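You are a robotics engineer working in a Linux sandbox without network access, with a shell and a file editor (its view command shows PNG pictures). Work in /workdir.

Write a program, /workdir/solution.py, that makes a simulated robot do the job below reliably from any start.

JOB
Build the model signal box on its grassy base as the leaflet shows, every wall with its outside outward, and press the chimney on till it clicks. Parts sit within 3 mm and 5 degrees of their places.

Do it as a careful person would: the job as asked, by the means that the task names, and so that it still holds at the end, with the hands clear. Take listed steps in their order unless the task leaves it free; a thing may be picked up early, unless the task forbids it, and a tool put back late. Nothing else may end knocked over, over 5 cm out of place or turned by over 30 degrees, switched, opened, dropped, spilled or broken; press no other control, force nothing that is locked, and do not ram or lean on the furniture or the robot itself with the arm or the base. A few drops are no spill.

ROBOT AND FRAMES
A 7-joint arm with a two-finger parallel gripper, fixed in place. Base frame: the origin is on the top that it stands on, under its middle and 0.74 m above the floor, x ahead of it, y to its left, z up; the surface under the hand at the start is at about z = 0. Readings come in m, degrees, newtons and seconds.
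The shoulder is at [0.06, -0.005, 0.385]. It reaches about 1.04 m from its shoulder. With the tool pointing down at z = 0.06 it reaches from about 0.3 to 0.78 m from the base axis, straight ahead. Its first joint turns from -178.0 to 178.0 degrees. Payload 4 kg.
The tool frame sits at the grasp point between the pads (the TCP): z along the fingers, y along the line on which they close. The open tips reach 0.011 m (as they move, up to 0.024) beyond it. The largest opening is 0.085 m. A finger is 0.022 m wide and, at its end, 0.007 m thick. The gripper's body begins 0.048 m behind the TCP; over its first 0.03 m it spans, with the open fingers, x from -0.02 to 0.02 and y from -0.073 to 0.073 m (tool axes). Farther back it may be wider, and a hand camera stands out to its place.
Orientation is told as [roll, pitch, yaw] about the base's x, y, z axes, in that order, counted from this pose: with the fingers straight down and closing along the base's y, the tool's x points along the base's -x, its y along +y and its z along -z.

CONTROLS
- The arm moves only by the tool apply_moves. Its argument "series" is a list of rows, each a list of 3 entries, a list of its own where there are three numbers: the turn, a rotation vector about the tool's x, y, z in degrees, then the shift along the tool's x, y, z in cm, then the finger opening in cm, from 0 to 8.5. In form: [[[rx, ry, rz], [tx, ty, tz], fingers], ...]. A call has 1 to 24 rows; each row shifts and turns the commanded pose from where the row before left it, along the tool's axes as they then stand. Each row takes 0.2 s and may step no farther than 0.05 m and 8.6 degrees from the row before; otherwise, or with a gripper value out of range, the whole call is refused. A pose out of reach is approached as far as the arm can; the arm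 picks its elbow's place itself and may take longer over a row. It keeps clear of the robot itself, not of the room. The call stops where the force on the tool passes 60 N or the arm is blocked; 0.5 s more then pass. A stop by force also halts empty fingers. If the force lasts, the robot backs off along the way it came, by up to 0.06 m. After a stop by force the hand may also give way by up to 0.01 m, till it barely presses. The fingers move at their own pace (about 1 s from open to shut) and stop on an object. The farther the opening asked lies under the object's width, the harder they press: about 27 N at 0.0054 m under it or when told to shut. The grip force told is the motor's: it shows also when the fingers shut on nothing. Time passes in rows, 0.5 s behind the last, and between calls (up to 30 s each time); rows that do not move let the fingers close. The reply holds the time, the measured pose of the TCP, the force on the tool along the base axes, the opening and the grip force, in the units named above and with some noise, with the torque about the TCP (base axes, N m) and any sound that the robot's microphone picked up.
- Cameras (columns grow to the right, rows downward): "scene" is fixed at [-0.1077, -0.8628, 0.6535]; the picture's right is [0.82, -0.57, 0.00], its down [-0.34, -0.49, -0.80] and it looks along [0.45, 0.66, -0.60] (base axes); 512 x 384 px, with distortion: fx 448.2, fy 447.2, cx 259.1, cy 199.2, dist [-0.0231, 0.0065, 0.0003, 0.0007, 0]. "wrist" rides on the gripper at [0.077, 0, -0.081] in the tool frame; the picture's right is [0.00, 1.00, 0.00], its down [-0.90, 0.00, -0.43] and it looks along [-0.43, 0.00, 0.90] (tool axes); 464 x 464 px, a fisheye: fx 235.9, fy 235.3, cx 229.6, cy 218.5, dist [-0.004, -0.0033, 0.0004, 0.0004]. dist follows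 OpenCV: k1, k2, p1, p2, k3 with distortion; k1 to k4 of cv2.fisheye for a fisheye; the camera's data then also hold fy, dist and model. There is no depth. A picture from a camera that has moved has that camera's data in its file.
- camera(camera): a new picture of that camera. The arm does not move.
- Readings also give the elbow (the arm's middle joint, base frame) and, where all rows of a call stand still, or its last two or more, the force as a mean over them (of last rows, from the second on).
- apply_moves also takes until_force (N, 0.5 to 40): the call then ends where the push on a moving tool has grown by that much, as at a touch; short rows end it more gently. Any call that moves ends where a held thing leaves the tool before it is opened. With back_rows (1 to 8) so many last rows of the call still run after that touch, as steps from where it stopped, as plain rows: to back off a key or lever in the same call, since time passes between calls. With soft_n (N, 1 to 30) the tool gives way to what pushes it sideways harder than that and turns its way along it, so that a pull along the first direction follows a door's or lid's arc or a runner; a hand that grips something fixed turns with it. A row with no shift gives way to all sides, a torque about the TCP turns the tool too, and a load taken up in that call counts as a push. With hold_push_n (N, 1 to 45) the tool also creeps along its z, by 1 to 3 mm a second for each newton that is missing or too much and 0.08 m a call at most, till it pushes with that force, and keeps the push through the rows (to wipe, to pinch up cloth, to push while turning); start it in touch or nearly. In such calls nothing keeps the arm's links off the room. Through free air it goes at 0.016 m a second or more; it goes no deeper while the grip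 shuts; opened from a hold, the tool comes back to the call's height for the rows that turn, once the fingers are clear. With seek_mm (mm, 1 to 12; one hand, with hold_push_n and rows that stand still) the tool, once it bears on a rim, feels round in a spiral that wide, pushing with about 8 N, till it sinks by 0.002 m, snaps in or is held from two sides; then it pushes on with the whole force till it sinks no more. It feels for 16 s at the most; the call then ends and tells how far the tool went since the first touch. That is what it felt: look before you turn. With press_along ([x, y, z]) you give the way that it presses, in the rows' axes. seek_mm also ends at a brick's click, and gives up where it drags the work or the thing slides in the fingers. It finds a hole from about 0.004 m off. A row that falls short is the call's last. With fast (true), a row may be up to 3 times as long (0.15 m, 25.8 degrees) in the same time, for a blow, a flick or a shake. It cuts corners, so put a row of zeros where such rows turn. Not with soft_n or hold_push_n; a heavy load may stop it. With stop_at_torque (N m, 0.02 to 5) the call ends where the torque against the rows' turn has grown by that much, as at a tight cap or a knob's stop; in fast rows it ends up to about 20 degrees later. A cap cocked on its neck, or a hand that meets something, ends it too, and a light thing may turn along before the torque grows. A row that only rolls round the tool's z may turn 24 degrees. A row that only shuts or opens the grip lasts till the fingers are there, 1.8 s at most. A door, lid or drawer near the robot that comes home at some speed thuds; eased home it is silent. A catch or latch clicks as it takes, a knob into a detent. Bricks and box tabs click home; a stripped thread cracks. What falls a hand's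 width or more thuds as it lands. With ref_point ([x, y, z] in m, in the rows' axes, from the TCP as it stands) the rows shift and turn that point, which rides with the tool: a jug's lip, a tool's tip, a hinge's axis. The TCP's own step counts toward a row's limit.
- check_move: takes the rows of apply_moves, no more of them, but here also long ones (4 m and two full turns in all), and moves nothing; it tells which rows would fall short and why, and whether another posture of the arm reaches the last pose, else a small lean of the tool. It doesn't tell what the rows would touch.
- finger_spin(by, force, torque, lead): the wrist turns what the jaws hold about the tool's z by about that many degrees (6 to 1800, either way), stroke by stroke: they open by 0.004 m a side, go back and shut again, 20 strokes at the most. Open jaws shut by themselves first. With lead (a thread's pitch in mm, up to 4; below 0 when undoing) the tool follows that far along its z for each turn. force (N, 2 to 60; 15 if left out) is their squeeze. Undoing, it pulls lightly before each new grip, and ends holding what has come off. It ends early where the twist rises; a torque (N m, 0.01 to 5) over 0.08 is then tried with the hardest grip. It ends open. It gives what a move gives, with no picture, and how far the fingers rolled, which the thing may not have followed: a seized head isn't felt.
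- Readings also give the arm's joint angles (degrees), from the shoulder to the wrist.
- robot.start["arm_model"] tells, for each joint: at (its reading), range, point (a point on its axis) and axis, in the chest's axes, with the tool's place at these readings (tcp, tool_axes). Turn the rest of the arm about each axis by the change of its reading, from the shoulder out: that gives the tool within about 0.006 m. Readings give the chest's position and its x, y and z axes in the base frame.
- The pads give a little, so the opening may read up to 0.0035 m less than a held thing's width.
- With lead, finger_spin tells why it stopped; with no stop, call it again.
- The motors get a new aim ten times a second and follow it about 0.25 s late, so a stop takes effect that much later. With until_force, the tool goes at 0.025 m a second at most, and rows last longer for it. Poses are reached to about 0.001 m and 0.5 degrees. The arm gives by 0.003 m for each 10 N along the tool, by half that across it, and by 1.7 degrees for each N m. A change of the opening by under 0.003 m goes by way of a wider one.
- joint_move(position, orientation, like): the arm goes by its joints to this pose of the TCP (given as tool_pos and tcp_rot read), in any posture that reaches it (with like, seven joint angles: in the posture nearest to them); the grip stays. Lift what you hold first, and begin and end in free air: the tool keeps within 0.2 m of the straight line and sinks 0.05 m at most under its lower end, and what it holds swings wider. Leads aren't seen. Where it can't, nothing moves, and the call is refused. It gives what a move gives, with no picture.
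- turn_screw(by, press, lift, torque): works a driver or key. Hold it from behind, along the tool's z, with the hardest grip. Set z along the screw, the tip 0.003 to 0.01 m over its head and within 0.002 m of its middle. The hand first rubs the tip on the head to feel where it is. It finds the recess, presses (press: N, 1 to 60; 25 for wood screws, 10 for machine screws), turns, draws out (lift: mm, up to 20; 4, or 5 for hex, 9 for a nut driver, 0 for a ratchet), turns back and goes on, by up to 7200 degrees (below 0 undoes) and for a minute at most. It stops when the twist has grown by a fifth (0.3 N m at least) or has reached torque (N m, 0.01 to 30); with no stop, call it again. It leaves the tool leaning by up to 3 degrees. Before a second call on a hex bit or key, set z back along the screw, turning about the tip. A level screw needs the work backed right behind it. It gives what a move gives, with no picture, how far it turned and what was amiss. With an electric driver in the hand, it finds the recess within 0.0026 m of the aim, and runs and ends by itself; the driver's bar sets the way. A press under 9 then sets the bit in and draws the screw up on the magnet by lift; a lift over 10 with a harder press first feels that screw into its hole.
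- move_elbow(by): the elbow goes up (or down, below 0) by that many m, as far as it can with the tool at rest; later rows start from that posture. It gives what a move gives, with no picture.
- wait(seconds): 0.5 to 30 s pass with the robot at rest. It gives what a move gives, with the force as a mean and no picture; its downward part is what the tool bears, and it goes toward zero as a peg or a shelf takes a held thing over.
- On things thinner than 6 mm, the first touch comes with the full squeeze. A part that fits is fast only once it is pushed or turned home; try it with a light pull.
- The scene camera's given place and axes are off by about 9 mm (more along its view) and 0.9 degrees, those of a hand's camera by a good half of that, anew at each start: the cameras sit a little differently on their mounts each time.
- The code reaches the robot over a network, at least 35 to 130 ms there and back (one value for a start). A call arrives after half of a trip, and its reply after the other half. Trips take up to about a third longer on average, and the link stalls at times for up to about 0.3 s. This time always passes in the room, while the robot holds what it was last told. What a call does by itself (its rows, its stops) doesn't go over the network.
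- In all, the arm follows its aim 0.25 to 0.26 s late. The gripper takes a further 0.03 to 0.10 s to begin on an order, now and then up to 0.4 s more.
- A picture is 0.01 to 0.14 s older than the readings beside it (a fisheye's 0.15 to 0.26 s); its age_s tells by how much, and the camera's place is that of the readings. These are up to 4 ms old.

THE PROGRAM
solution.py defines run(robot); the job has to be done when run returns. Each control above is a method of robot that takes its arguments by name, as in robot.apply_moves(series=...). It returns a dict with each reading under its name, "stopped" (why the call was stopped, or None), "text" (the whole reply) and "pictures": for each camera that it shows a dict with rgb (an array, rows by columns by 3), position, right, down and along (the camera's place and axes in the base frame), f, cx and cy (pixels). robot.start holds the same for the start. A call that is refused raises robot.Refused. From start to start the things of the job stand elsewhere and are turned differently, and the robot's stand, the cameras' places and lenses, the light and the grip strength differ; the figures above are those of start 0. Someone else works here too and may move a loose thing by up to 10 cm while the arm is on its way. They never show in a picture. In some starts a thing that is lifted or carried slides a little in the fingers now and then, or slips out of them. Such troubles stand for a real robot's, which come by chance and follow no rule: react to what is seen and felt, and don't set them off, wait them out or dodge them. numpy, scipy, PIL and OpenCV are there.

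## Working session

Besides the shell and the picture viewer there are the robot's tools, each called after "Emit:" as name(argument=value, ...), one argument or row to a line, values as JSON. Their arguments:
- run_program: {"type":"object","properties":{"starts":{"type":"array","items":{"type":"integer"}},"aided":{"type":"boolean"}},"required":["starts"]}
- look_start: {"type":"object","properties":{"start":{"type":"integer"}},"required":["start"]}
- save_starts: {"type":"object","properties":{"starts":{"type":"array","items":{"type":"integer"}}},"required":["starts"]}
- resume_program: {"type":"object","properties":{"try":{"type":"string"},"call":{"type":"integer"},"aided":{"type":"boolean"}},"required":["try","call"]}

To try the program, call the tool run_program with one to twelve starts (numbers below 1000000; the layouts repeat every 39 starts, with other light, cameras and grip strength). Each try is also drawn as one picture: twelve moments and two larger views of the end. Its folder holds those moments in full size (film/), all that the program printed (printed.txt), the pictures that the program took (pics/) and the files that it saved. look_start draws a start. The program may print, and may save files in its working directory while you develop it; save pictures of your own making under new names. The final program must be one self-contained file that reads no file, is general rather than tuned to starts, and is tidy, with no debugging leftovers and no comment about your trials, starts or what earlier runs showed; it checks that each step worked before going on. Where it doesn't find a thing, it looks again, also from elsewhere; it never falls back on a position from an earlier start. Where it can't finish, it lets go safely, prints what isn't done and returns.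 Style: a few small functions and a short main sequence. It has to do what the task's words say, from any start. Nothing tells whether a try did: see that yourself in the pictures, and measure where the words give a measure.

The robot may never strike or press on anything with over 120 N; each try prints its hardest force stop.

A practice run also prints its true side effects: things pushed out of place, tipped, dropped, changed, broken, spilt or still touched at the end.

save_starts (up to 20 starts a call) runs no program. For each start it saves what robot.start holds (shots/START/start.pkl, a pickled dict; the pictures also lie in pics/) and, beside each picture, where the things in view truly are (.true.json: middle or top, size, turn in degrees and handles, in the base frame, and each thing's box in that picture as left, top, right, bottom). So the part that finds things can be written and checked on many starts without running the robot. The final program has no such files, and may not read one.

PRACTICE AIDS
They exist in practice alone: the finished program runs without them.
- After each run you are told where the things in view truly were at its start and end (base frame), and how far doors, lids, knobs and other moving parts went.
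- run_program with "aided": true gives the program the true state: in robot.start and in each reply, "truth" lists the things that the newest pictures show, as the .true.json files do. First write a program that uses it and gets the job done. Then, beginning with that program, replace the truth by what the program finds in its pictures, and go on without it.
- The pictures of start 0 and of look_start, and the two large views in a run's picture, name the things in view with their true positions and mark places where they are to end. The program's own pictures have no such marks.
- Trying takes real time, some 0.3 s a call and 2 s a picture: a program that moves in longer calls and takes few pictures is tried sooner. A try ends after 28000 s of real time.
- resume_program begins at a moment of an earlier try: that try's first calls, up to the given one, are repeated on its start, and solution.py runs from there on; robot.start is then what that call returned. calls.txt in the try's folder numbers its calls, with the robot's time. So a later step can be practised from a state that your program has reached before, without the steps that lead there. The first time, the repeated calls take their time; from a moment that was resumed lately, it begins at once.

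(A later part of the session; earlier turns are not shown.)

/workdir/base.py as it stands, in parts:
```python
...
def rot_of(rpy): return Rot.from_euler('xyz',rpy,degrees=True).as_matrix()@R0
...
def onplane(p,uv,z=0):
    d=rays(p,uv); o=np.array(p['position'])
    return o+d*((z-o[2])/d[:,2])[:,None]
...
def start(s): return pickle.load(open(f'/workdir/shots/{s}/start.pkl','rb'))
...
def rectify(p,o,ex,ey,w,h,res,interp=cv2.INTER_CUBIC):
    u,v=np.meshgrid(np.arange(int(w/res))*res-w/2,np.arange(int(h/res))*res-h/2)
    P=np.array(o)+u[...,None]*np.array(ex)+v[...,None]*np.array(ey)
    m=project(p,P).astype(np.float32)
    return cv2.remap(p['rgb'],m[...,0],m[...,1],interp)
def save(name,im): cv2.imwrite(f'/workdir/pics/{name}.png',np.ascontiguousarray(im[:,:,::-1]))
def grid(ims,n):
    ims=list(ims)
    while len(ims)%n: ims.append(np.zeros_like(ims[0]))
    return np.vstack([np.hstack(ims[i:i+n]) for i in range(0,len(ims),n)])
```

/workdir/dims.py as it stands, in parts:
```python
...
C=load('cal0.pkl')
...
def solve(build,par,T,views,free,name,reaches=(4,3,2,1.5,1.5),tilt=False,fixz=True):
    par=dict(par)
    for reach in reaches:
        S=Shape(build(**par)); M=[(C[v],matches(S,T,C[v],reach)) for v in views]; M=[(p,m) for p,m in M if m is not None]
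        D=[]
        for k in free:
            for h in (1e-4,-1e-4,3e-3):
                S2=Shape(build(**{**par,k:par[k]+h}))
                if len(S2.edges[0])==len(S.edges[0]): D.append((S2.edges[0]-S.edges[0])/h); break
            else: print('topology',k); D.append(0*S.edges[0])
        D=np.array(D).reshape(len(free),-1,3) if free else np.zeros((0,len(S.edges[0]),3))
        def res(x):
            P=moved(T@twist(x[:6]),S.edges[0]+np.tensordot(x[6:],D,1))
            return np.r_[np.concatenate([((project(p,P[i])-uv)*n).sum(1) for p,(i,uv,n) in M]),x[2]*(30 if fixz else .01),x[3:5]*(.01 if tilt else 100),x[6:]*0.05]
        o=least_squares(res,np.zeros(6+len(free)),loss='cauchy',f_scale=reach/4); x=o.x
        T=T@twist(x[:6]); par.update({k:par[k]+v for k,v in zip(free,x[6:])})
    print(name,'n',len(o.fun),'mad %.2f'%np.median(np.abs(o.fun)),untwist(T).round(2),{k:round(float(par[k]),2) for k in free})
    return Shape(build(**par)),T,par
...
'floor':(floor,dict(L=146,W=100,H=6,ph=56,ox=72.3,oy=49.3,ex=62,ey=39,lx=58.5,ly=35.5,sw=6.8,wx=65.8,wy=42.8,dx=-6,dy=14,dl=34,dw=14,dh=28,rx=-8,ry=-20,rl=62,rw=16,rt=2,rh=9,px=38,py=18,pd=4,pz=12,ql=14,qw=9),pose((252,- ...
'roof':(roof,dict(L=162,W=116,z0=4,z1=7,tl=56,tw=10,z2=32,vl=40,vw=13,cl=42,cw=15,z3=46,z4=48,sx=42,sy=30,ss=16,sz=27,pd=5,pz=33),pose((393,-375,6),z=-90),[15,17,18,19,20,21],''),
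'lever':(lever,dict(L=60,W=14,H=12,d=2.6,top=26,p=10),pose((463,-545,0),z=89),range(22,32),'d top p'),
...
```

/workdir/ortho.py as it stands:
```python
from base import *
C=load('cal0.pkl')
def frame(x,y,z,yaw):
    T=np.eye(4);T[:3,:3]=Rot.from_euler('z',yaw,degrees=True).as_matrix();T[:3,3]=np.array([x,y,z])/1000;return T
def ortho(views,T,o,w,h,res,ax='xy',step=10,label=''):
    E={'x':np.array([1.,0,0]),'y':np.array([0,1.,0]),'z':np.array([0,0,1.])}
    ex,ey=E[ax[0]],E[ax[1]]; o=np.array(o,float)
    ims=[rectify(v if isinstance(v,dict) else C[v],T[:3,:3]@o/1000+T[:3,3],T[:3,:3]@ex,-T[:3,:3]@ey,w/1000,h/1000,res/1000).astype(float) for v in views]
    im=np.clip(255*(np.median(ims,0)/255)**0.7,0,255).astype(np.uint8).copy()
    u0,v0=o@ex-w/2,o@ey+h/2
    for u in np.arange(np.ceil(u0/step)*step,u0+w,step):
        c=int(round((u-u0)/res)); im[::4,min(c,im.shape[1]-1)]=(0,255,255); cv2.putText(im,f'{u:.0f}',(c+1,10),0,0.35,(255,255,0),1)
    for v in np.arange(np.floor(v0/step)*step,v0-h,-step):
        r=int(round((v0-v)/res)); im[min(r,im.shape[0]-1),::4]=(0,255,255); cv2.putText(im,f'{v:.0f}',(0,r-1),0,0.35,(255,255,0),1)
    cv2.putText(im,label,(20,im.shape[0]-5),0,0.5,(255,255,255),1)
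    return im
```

View /workdir/pics/a.png

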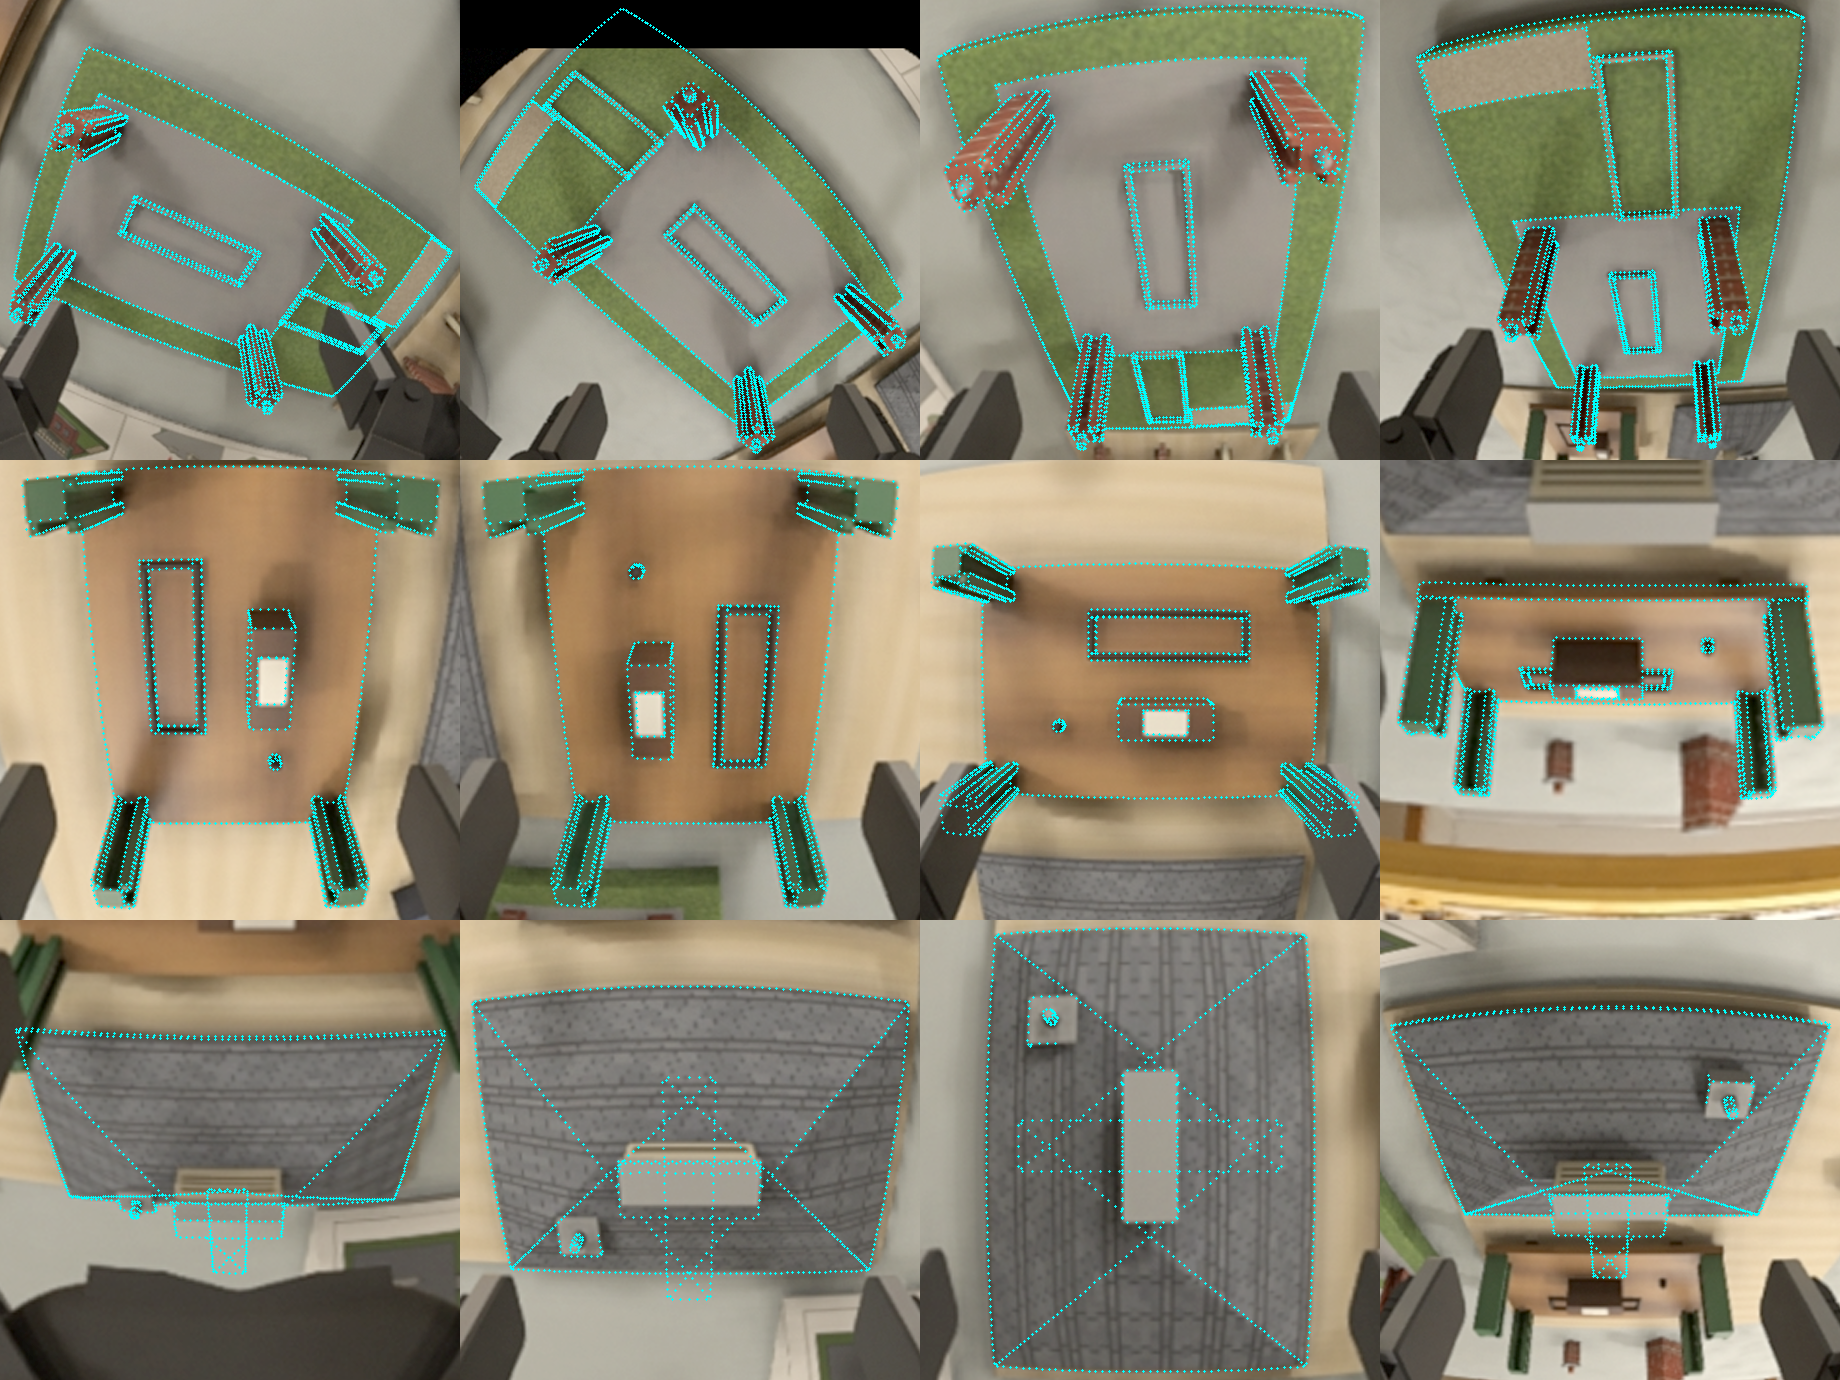

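```bash
cd /workdir; export OMP_NUM_THREADS=1 OPENBLAS_NUM_THREADS=1; sed -i 's/x\[2\]\*(30 if fixz else .01)/x[2]*(3000 if fixz else .01)/; s/x\[3:5\]\*(.01 if tilt else 100)/x[3:5]*(.01 if tilt else 3000)/; s/untwist(T).round(2)/untwist(T).round(2).tolist()/' dims.py
sed -i "s/z0=4,z1=7,tl=56,tw=10,z2=32,vl=40,vw=13,cl=42,cw=15,z3=46,z4=48,sx=42,sy=30,ss=16,sz=27,pd=5,pz=33),pose((393,-375,6),z=-90),\[15,17,18,19,20,21\],''/z0=6,z1=9,tl=56,tw=12,z2=30,vl=40,vw=14,cl=42,cw=15,z3=47,z4=48,sx=42,sy=32,ss=16,sz=25.3,pd=5,pz=31),pose((393,-375,6),z=-90),[10,13,14,15,16,17,18,19,20,21],'tl tw z2 z3 pd'/" dims.py
python3 dims.py lever,lock,stove,chim,stair,roof 1.5; python3 -c "
import cv2; im=cv2.imread('pics/a.png'); r=[im[i*460:i*460+460] for i in range(6)]
import numpy as np
cv2.imwrite('pics/a.png',cv2.resize(np.vstack([np.hstack([r[i][:,:1380],r[i+3][:,460:]]) for i in range(3)]),None,fx=0.68,fy=0.68,interpolation=cv2.INTER_AREA))"
```

```text
lever n 947 mad 0.74 [463.34, -545.01, 0.0, -0.0, 0.0, 88.39] {}
lever n 888 mad 0.24 [462.65, -545.22, 0.0, -0.0, 0.0, 88.8] {'L': 60.07, 'W': 13.56, 'H': 14.35}
lock n 1643 mad 0.54 [366.85, -540.24, 6.0, -0.0, 0.0, -64.73] {}
lock n 1521 mad 0.37 [366.74, -540.25, 6.0, 0.0, 0.0, -64.67] {'L': 69.78, 'W': 17.7, 'H': 26.21, 'p': 10.83}
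stove n 321 mad 0.27 [280.36, -559.92, 0.0, -0.0, -0.0, -0.92] {}
stove n 306 mad 0.17 [280.33, -559.95, 0.0, -0.0, -0.0, -4.6] {'d': 14.72, 'h': 22.13, 'd2': 15.97, 'h2': 23.89, 'd3': 3.71, 'h3': 36.29}
chim n 426 mad 0.37 [84.16, -331.78, -0.0, -0.0, 0.0, 61.12] {}
chim n 413 mad 0.32 [84.04, -331.82, -0.0, -0.0, -0.0, 62.0] {'d': 14.14, 'h': 9.21, 'd2': 15.53, 'h2': 27.73, 'd3': 5.83, 'h3': 34.87}
stair n 986 mad 0.55 [71.12, -441.99, 0.0, 0.0, -0.0, 43.55] {}
stair n 876 mad 0.33 [71.05, -442.06, 0.0, 0.0, -0.0, 43.79] {'L': 70.49, 'W': 22.15, 'H': 61.55, 'run': 5.83}
roof n 4435 mad 0.37 [392.6, -375.15, 6.0, 0.0, 0.0, -90.05] {}
roof n 4428 mad 0.23 [392.38, -375.14, 6.0, 0.0, -0.0, -90.0] {'L': 162.12, 'W': 115.86, 'z0': 8.98, 'z1': 9.21, 'vl': 40.26, 'vw': 13.05, 'cl': 41.61, 'cw': 14.31, 'z4': 48.22, 'sx': 42.1, 'sy': 32.13, 'ss': 15.85, 'sz': 25.08, 'pz': 31.87}
```

View /workdir/pics/a.png

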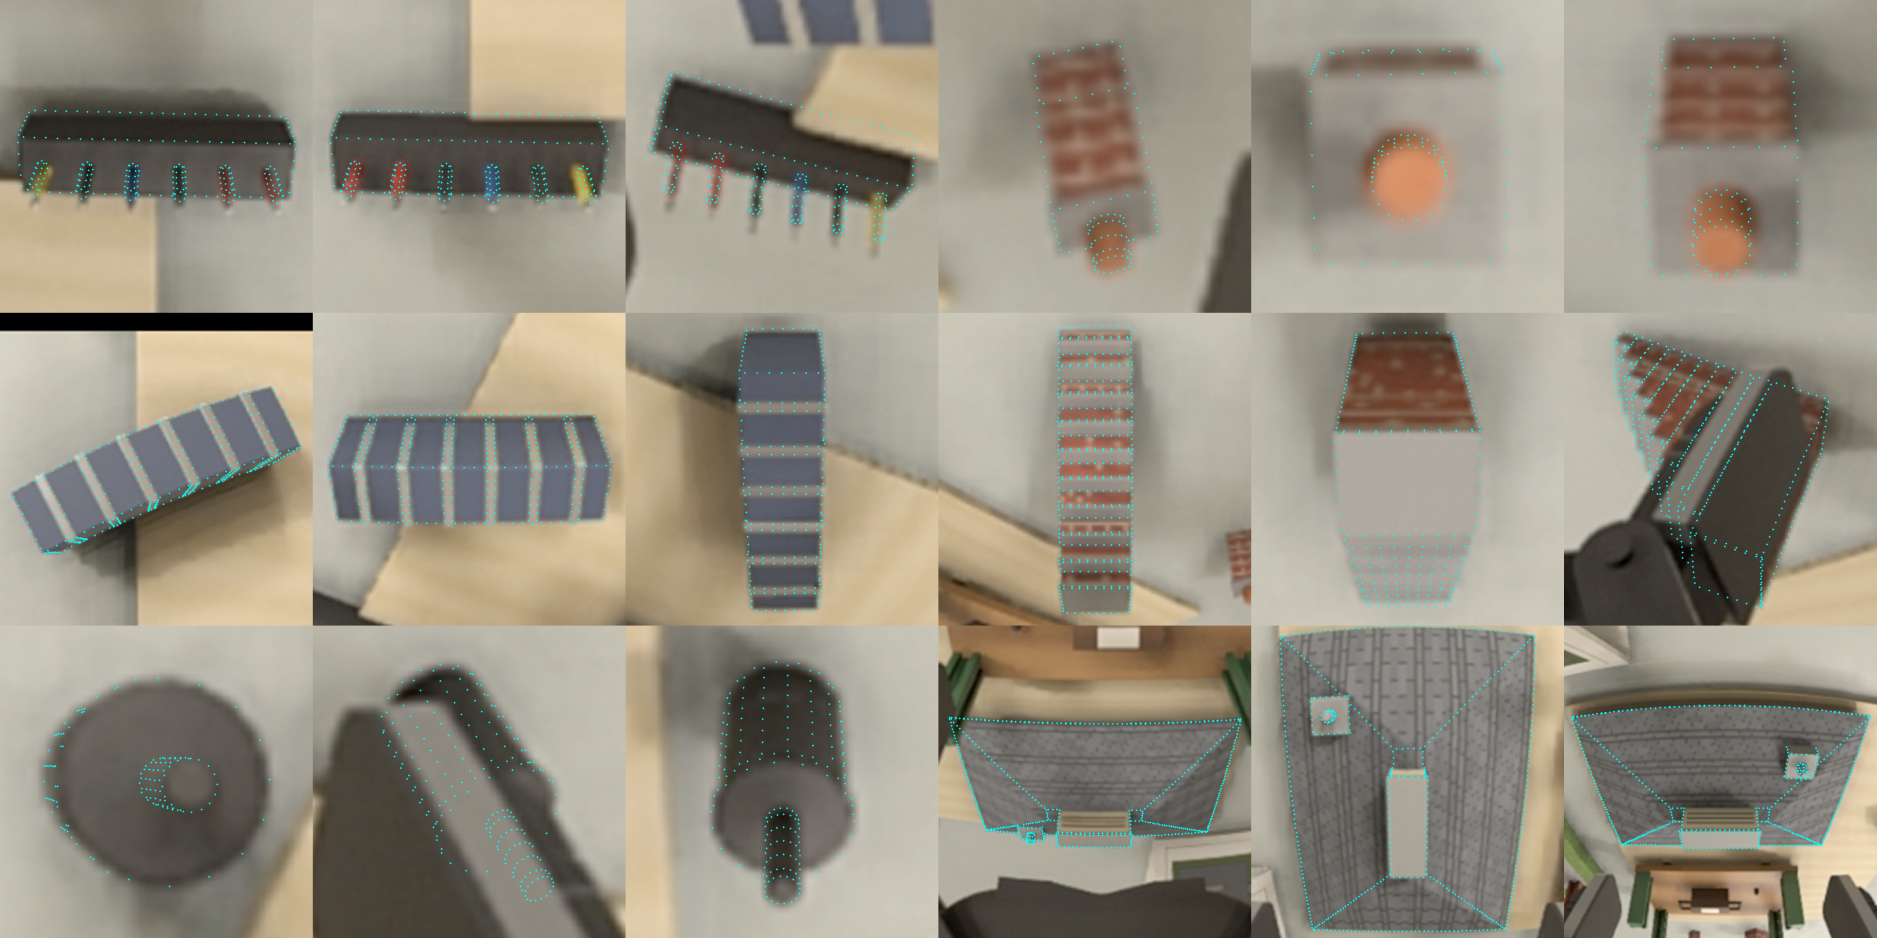

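```bash
cd /workdir; export OMP_NUM_THREADS=1
python3 -c "
from ortho import *
T=frame(285,168,0,-90)
a=ortho(range(44,50),T,(0,0,6),320,250,0.36,label='z6',step=20)
T0=frame(0,0,0,0)
b=ortho([start(s)['pictures']['scene'] for s in (3,)],T0,(300,-400,6),340,340,0.49,label='z6',step=20)[:a.shape[0]]
r1=np.hstack([a,b]); r2=np.hstack([(255*(C[k]['rgb'][:360]/255)**.7).astype(np.uint8) for k in (45,46,49)])
w=r1.shape[1]; r2=cv2.resize(r2,(w,int(r2.shape[0]*w/r2.shape[1])))
save('a',np.vstack([r1,r2]))
ims=[]
for s in (1,3,7,8,10,22):
    d=start(s);p=d['pictures']['scene'];R=rot_of(d['tcp_rot']);c=np.array(d['tool_pos'])+R@[0.02,0,-0.1]
    v=c-p['position'];v/=np.linalg.norm(v);ex=np.cross(v,[0,0,1]);ex/=np.linalg.norm(ex);ey=np.cross(v,ex)
    im=(255*(rectify(p,c,ex,ey,0.28,0.3,0.001)/255)**.6).astype(np.uint8)[:299,:279].copy()
    for q,col in (([0,0,0],(255,0,0)),([0.077,0,-0.0816],(0,255,0)),([0.1,0,-0.0816],(0,255,255)),([0.077,0,-0.15],(255,255,0))):
        X=np.array(d['tool_pos'])+R@q-p['position']; X=X/(X@v)*np.linalg.norm(c-p['position'])+p['position']-c
        cv2.circle(im,(int(X@ex*1000+140),int(X@ey*1000+150)),2,col,-1)
    ims.append(im)
r1=grid(ims,6)
r2=np.hstack([cv2.resize((255*(start(s)['pictures']['scene']['rgb'][y:y+220,x:x+220]/255)**.6).astype(np.uint8),(418,418),interpolation=cv2.INTER_CUBIC) for s,x,y in ((0,0,70),(8,0,120),(6,190,160),(2,60,60))])
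save('b',np.vstack([r1[:,:1672],r2]))
"
```

```text
Traceback (most recent call last):
  File "<string>", line 7, in <module>
    r1=np.hstack([a,b]); r2=np.hstack([(255*(C[k]['rgb'][:360]/255)**.7).astype(np.uint8) for k in (45,46,49)])
ValueError: all the input array dimensions except for the concatenation axis must match exactly, but along dimension 0, the array at index 0 has size 694 and the array at index 1 has size 693
```

View /workdir/pics/a.png

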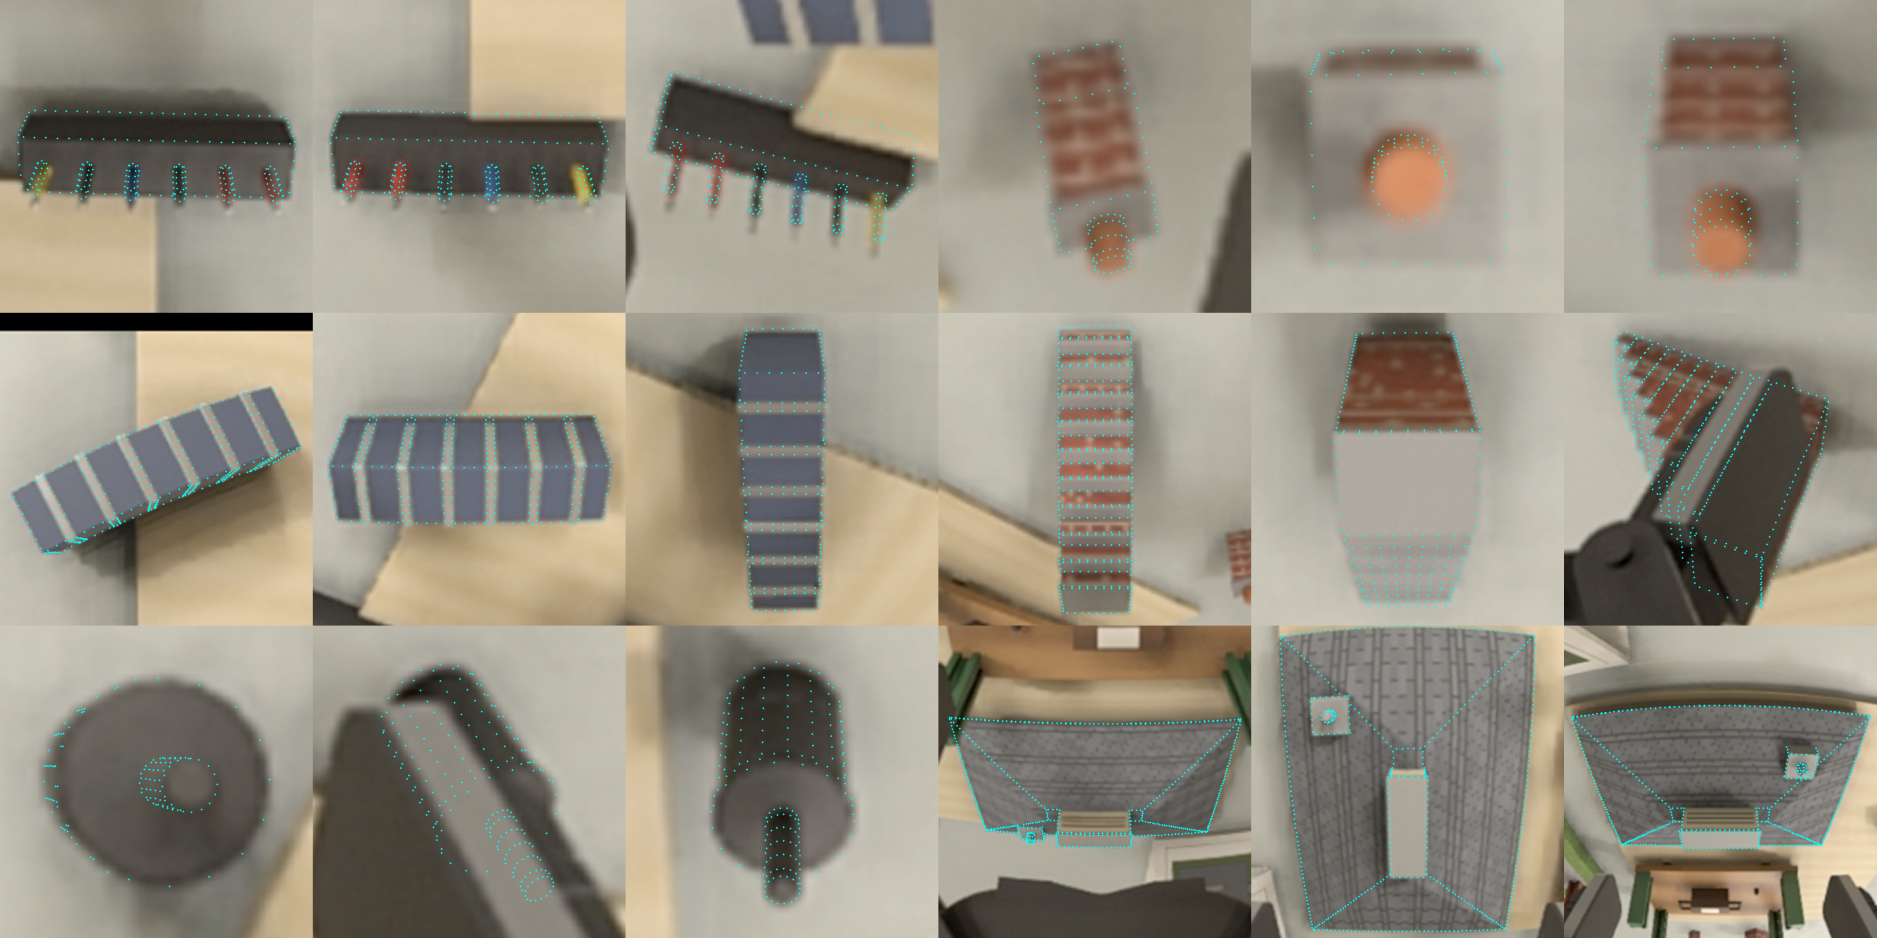

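View /workdir/pics/b.png

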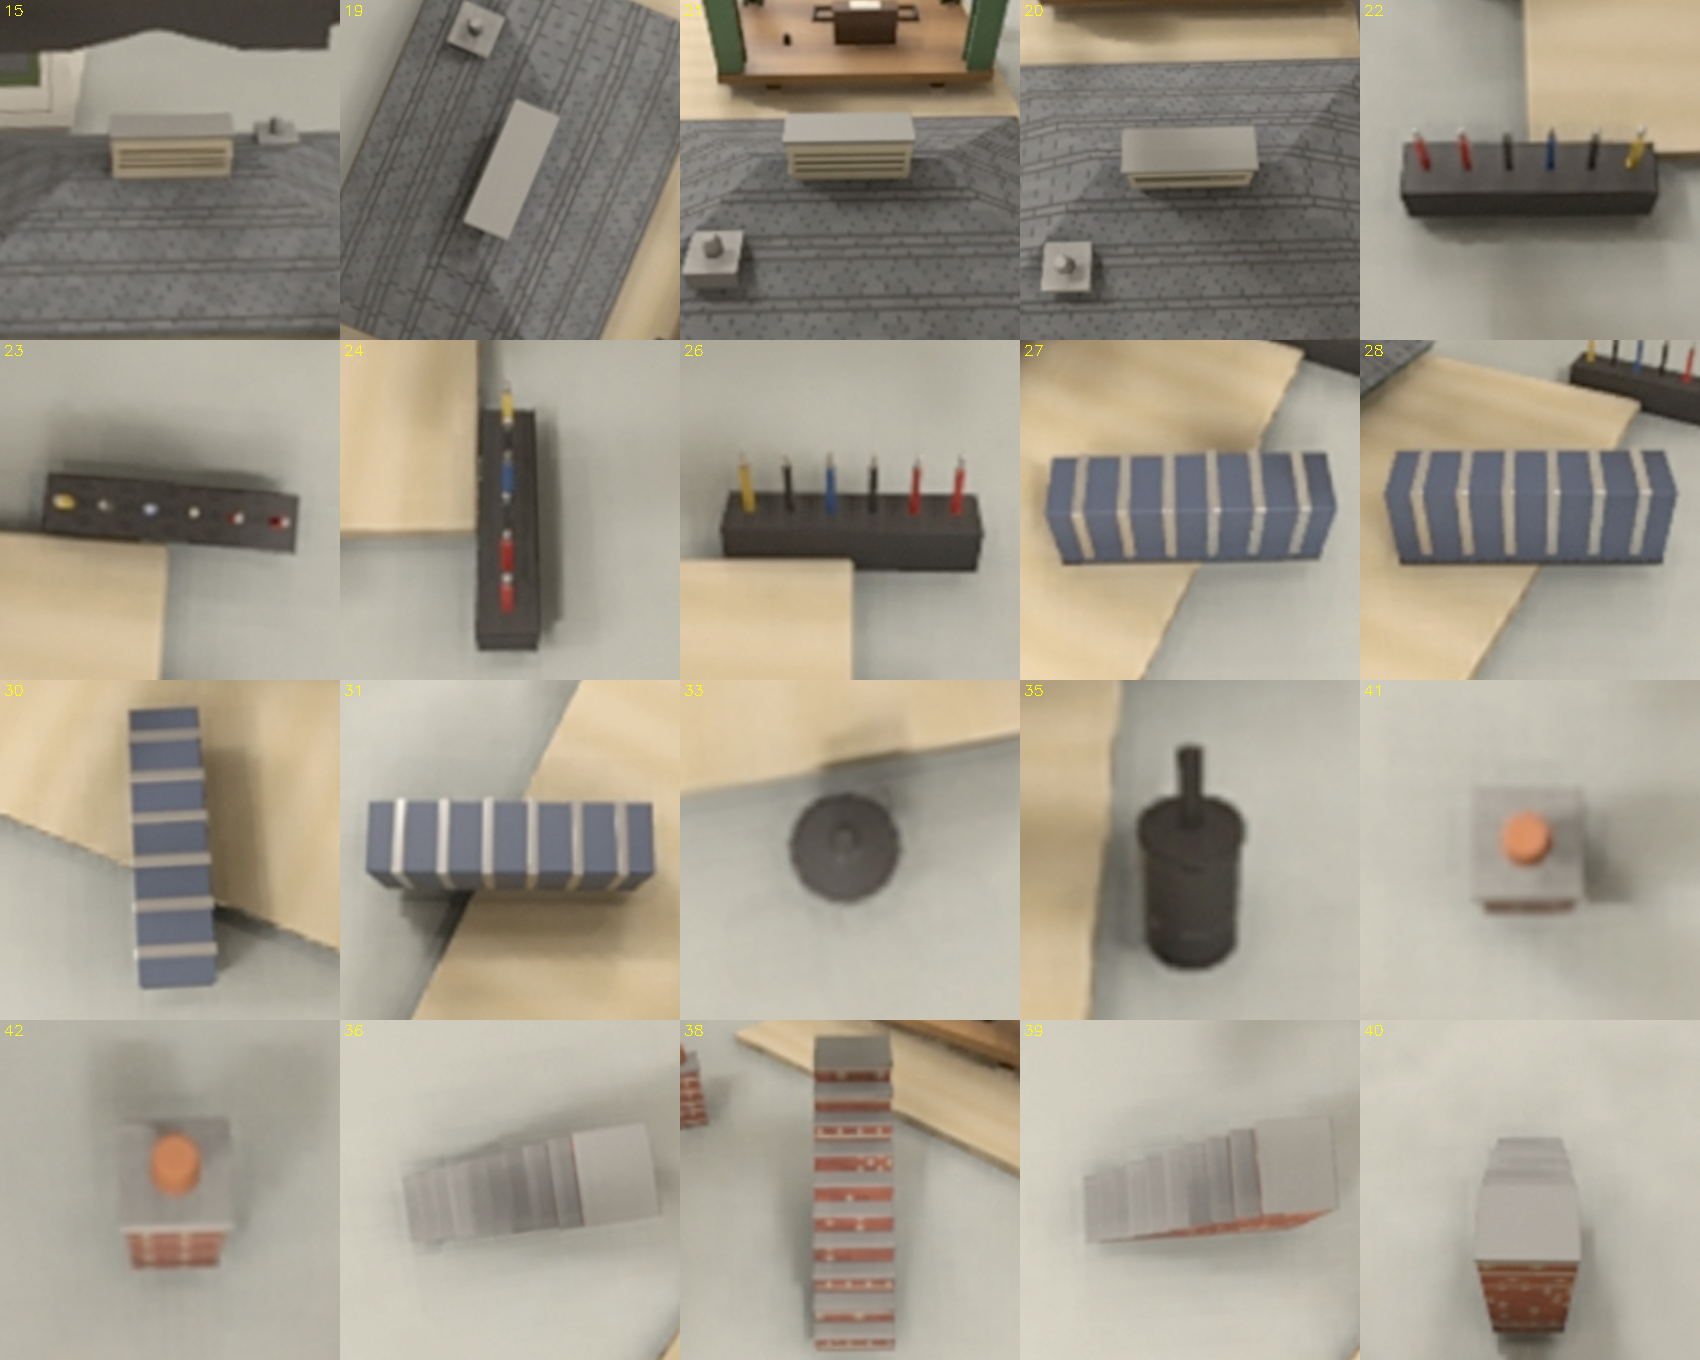

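```bash
cd /workdir; export OMP_NUM_THREADS=1; cat >> base.py <<'E'
def cat(rows):
    rows=[np.hstack([np.pad(i,((0,max(j.shape[0] for j in r)-i.shape[0]),(0,0),(0,0))) for i in r]) for r in rows]
    return np.vstack([np.pad(r,((0,0),(0,max(q.shape[1] for q in rows)-r.shape[1]),(0,0))) for r in rows])
def bright(im,g=0.7): return (255*(np.clip(im,0,255)/255)**g).astype(np.uint8)
E
rm pics/a.png pics/b.png; python3 -c "
from ortho import *
T=frame(285,168,0,-90)
a=ortho(range(44,50),T,(0,0,6),320,250,0.45,label='z6',step=20)
T0=frame(0,0,0,0)
b=ortho([start(s)['pictures']['scene'] for s in (3,)],T0,(300,-400,6),340,320,0.58,label='z6',step=20)
r2=[bright(C[k]['rgb'][:360]) for k in (45,46,49)]
ims=[]
for s in (1,3,7,8,22):
    d=start(s);p=d['pictures']['scene'];R=rot_of(d['tcp_rot']);c=np.array(d['tool_pos'])+R@[0.02,0,-0.1]
    v=c-p['position'];v/=np.linalg.norm(v);ex=np.cross(v,[0,0,1]);ex/=np.linalg.norm(ex);ey=np.cross(v,ex)
    im=bright(rectify(p,c,ex,ey,0.28,0.3,0.001),.6)[:299,:279].copy()
    for q,col in (([0,0,0],(255,0,0)),([0.077,0,-0.0816],(0,255,0)),([0.1,0,-0.0816],(0,255,255)),([0.077,0,-0.15],(255,255,0))):
        X=np.array(d['tool_pos'])+R@q-p['position']; X=X/(X@v)*np.linalg.norm(c-p['position'])+p['position']-c
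        cv2.circle(im,(int(X@ex*1000+140),int(X@ey*1000+150)),2,col,-1)
    ims.append(im)
r4=[cv2.resize(bright(start(s)['pictures']['scene']['rgb'][y:y+175,x:x+175],.6),(350,350),interpolation=cv2.INTER_CUBIC) for s,x,y in ((0,0,110),(8,20,150),(6,200,190),(2,80,80))]
save('a',cat([[a,b],r2,ims,r4]))
" && ls pics/a.png
```

```text
pics/a.png
```

View /workdir/pics/a.png

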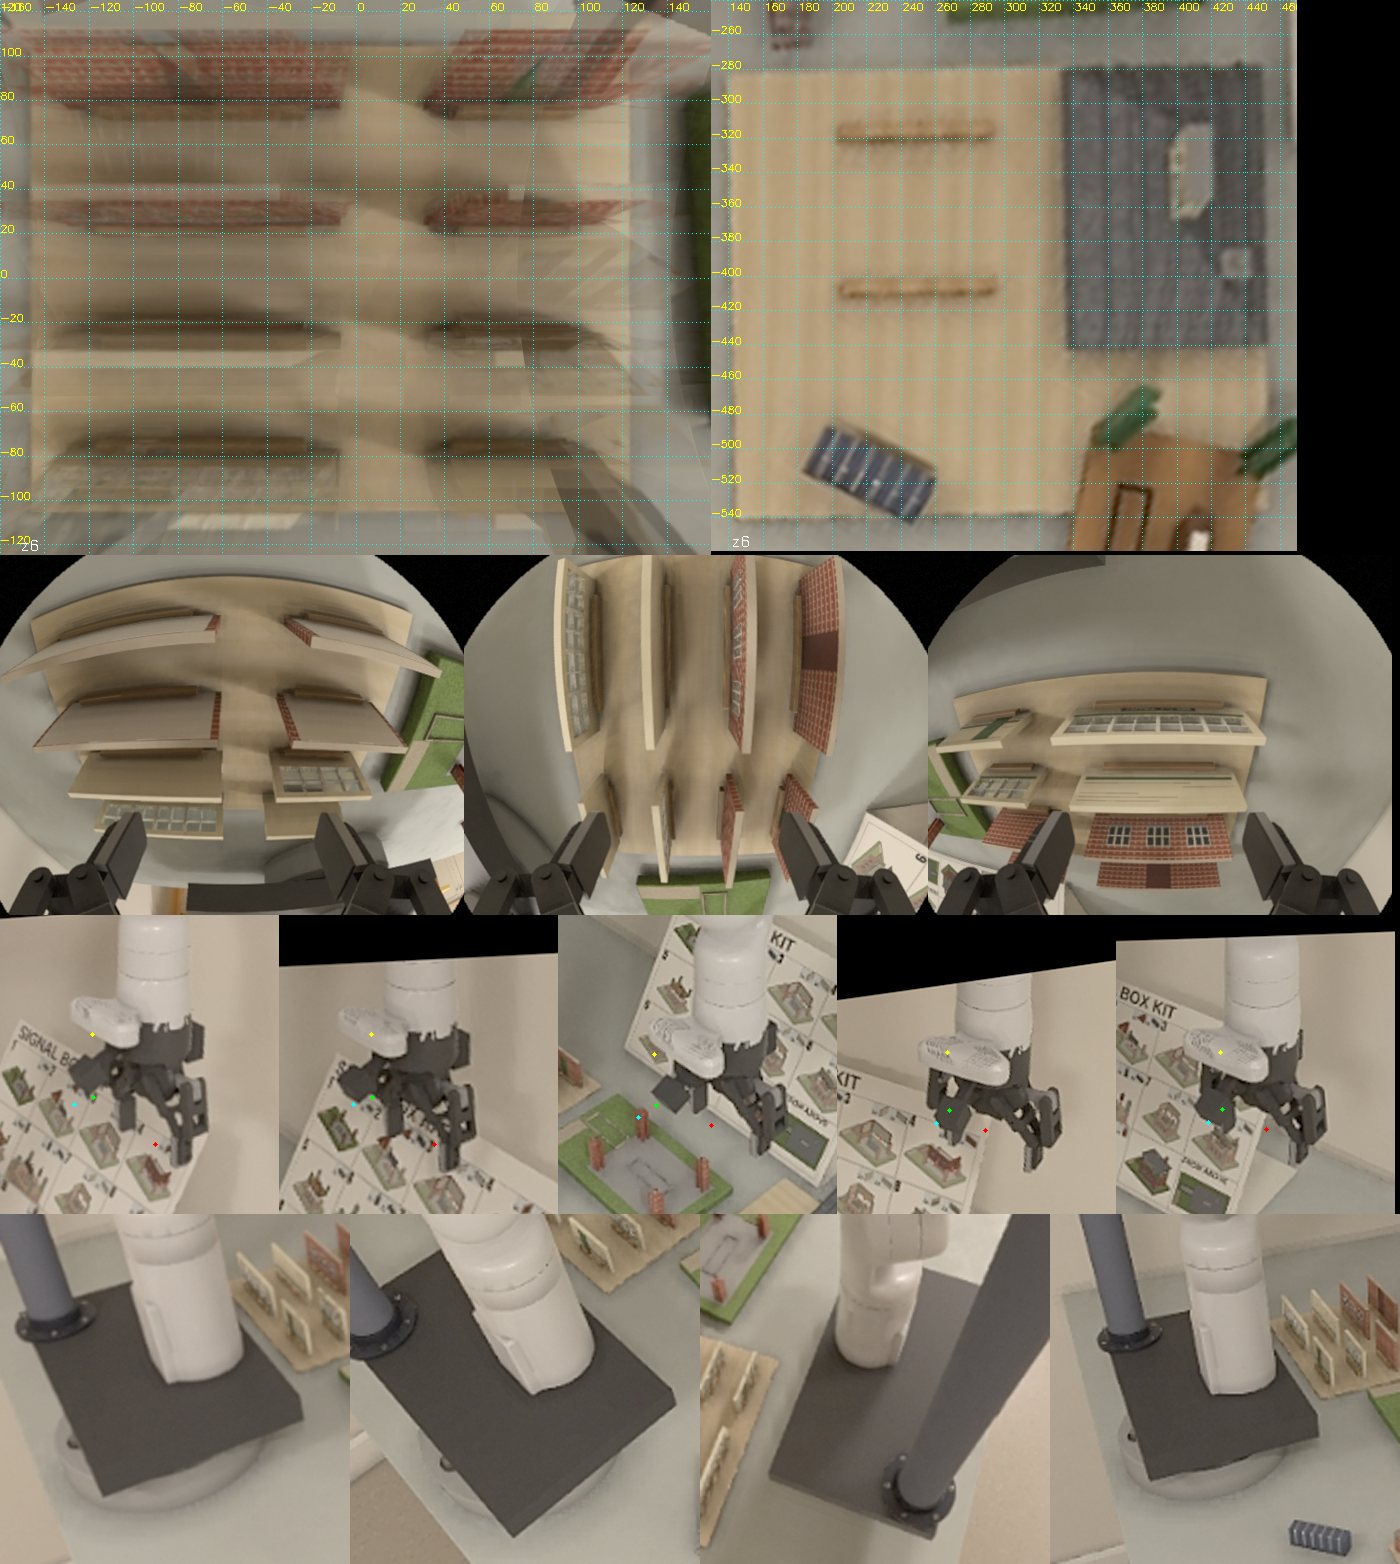

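```bash
cd /workdir; export OMP_NUM_THREADS=1
python3 -c "
from ortho import *
np.set_printoptions(suppress=True,linewidth=200)
print(onplane(start(0)['pictures']['scene'],[(52,249),(149.5,201.5)],0.1)); print(onplane(start(8)['pictures']['scene'],[(102,311),(182,233)],0.1));print(onplane(start(6)['pictures']['scene'],[(234,322),(313,217),(318,345)],0.1))
T=frame(301.76,-117.98,0,-85.98)@frame(35.65,0,0,0)
a=ortho([1,3,4,7,9,8],T,(-114,11,20),90,36,0.1,step=5)
b=ortho([0,1,2,3,4,5,6],T,(0,0,20),90,36,0.1,step=5)
T=frame(251.69,-370.34,13,-89.97)
c=ortho(range(10,17),T,(-8,-20,8),90,30,0.1,step=5)
def crop(k,c,half=0.05,n=340):
    p=C[k]; c=np.array(c)/1000; d=c-p['position']; d/=np.linalg.norm(d); ex=np.cross(d,[0,0,1.]); ex/=np.linalg.norm(ex); ey=np.cross(d,ex)
    return bright(rectify(p,c,ex,ey,2*half+1e-7,2*half+1e-7,2*half/n))
save('a',cat([[a,crop(45,(363,180,30),0.04,360)],[b,crop(6,(350,-215,74),0.014,360)],[c,crop(49,(207,180,30),0.04,300)]]))
"
```

```text
[[-0.08053299 -0.16510126  0.1       ]
 [ 0.12273916 -0.1323385   0.1       ]]
[[-0.10059139 -0.16390079  0.1       ]
 [ 0.11481236 -0.1421813   0.1       ]]
[[ 0.12194812  0.20524352  0.1       ]
 [ 0.01869789 -0.13924607  0.1       ]
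 [-0.07928688  0.18862841  0.1       ]]
```

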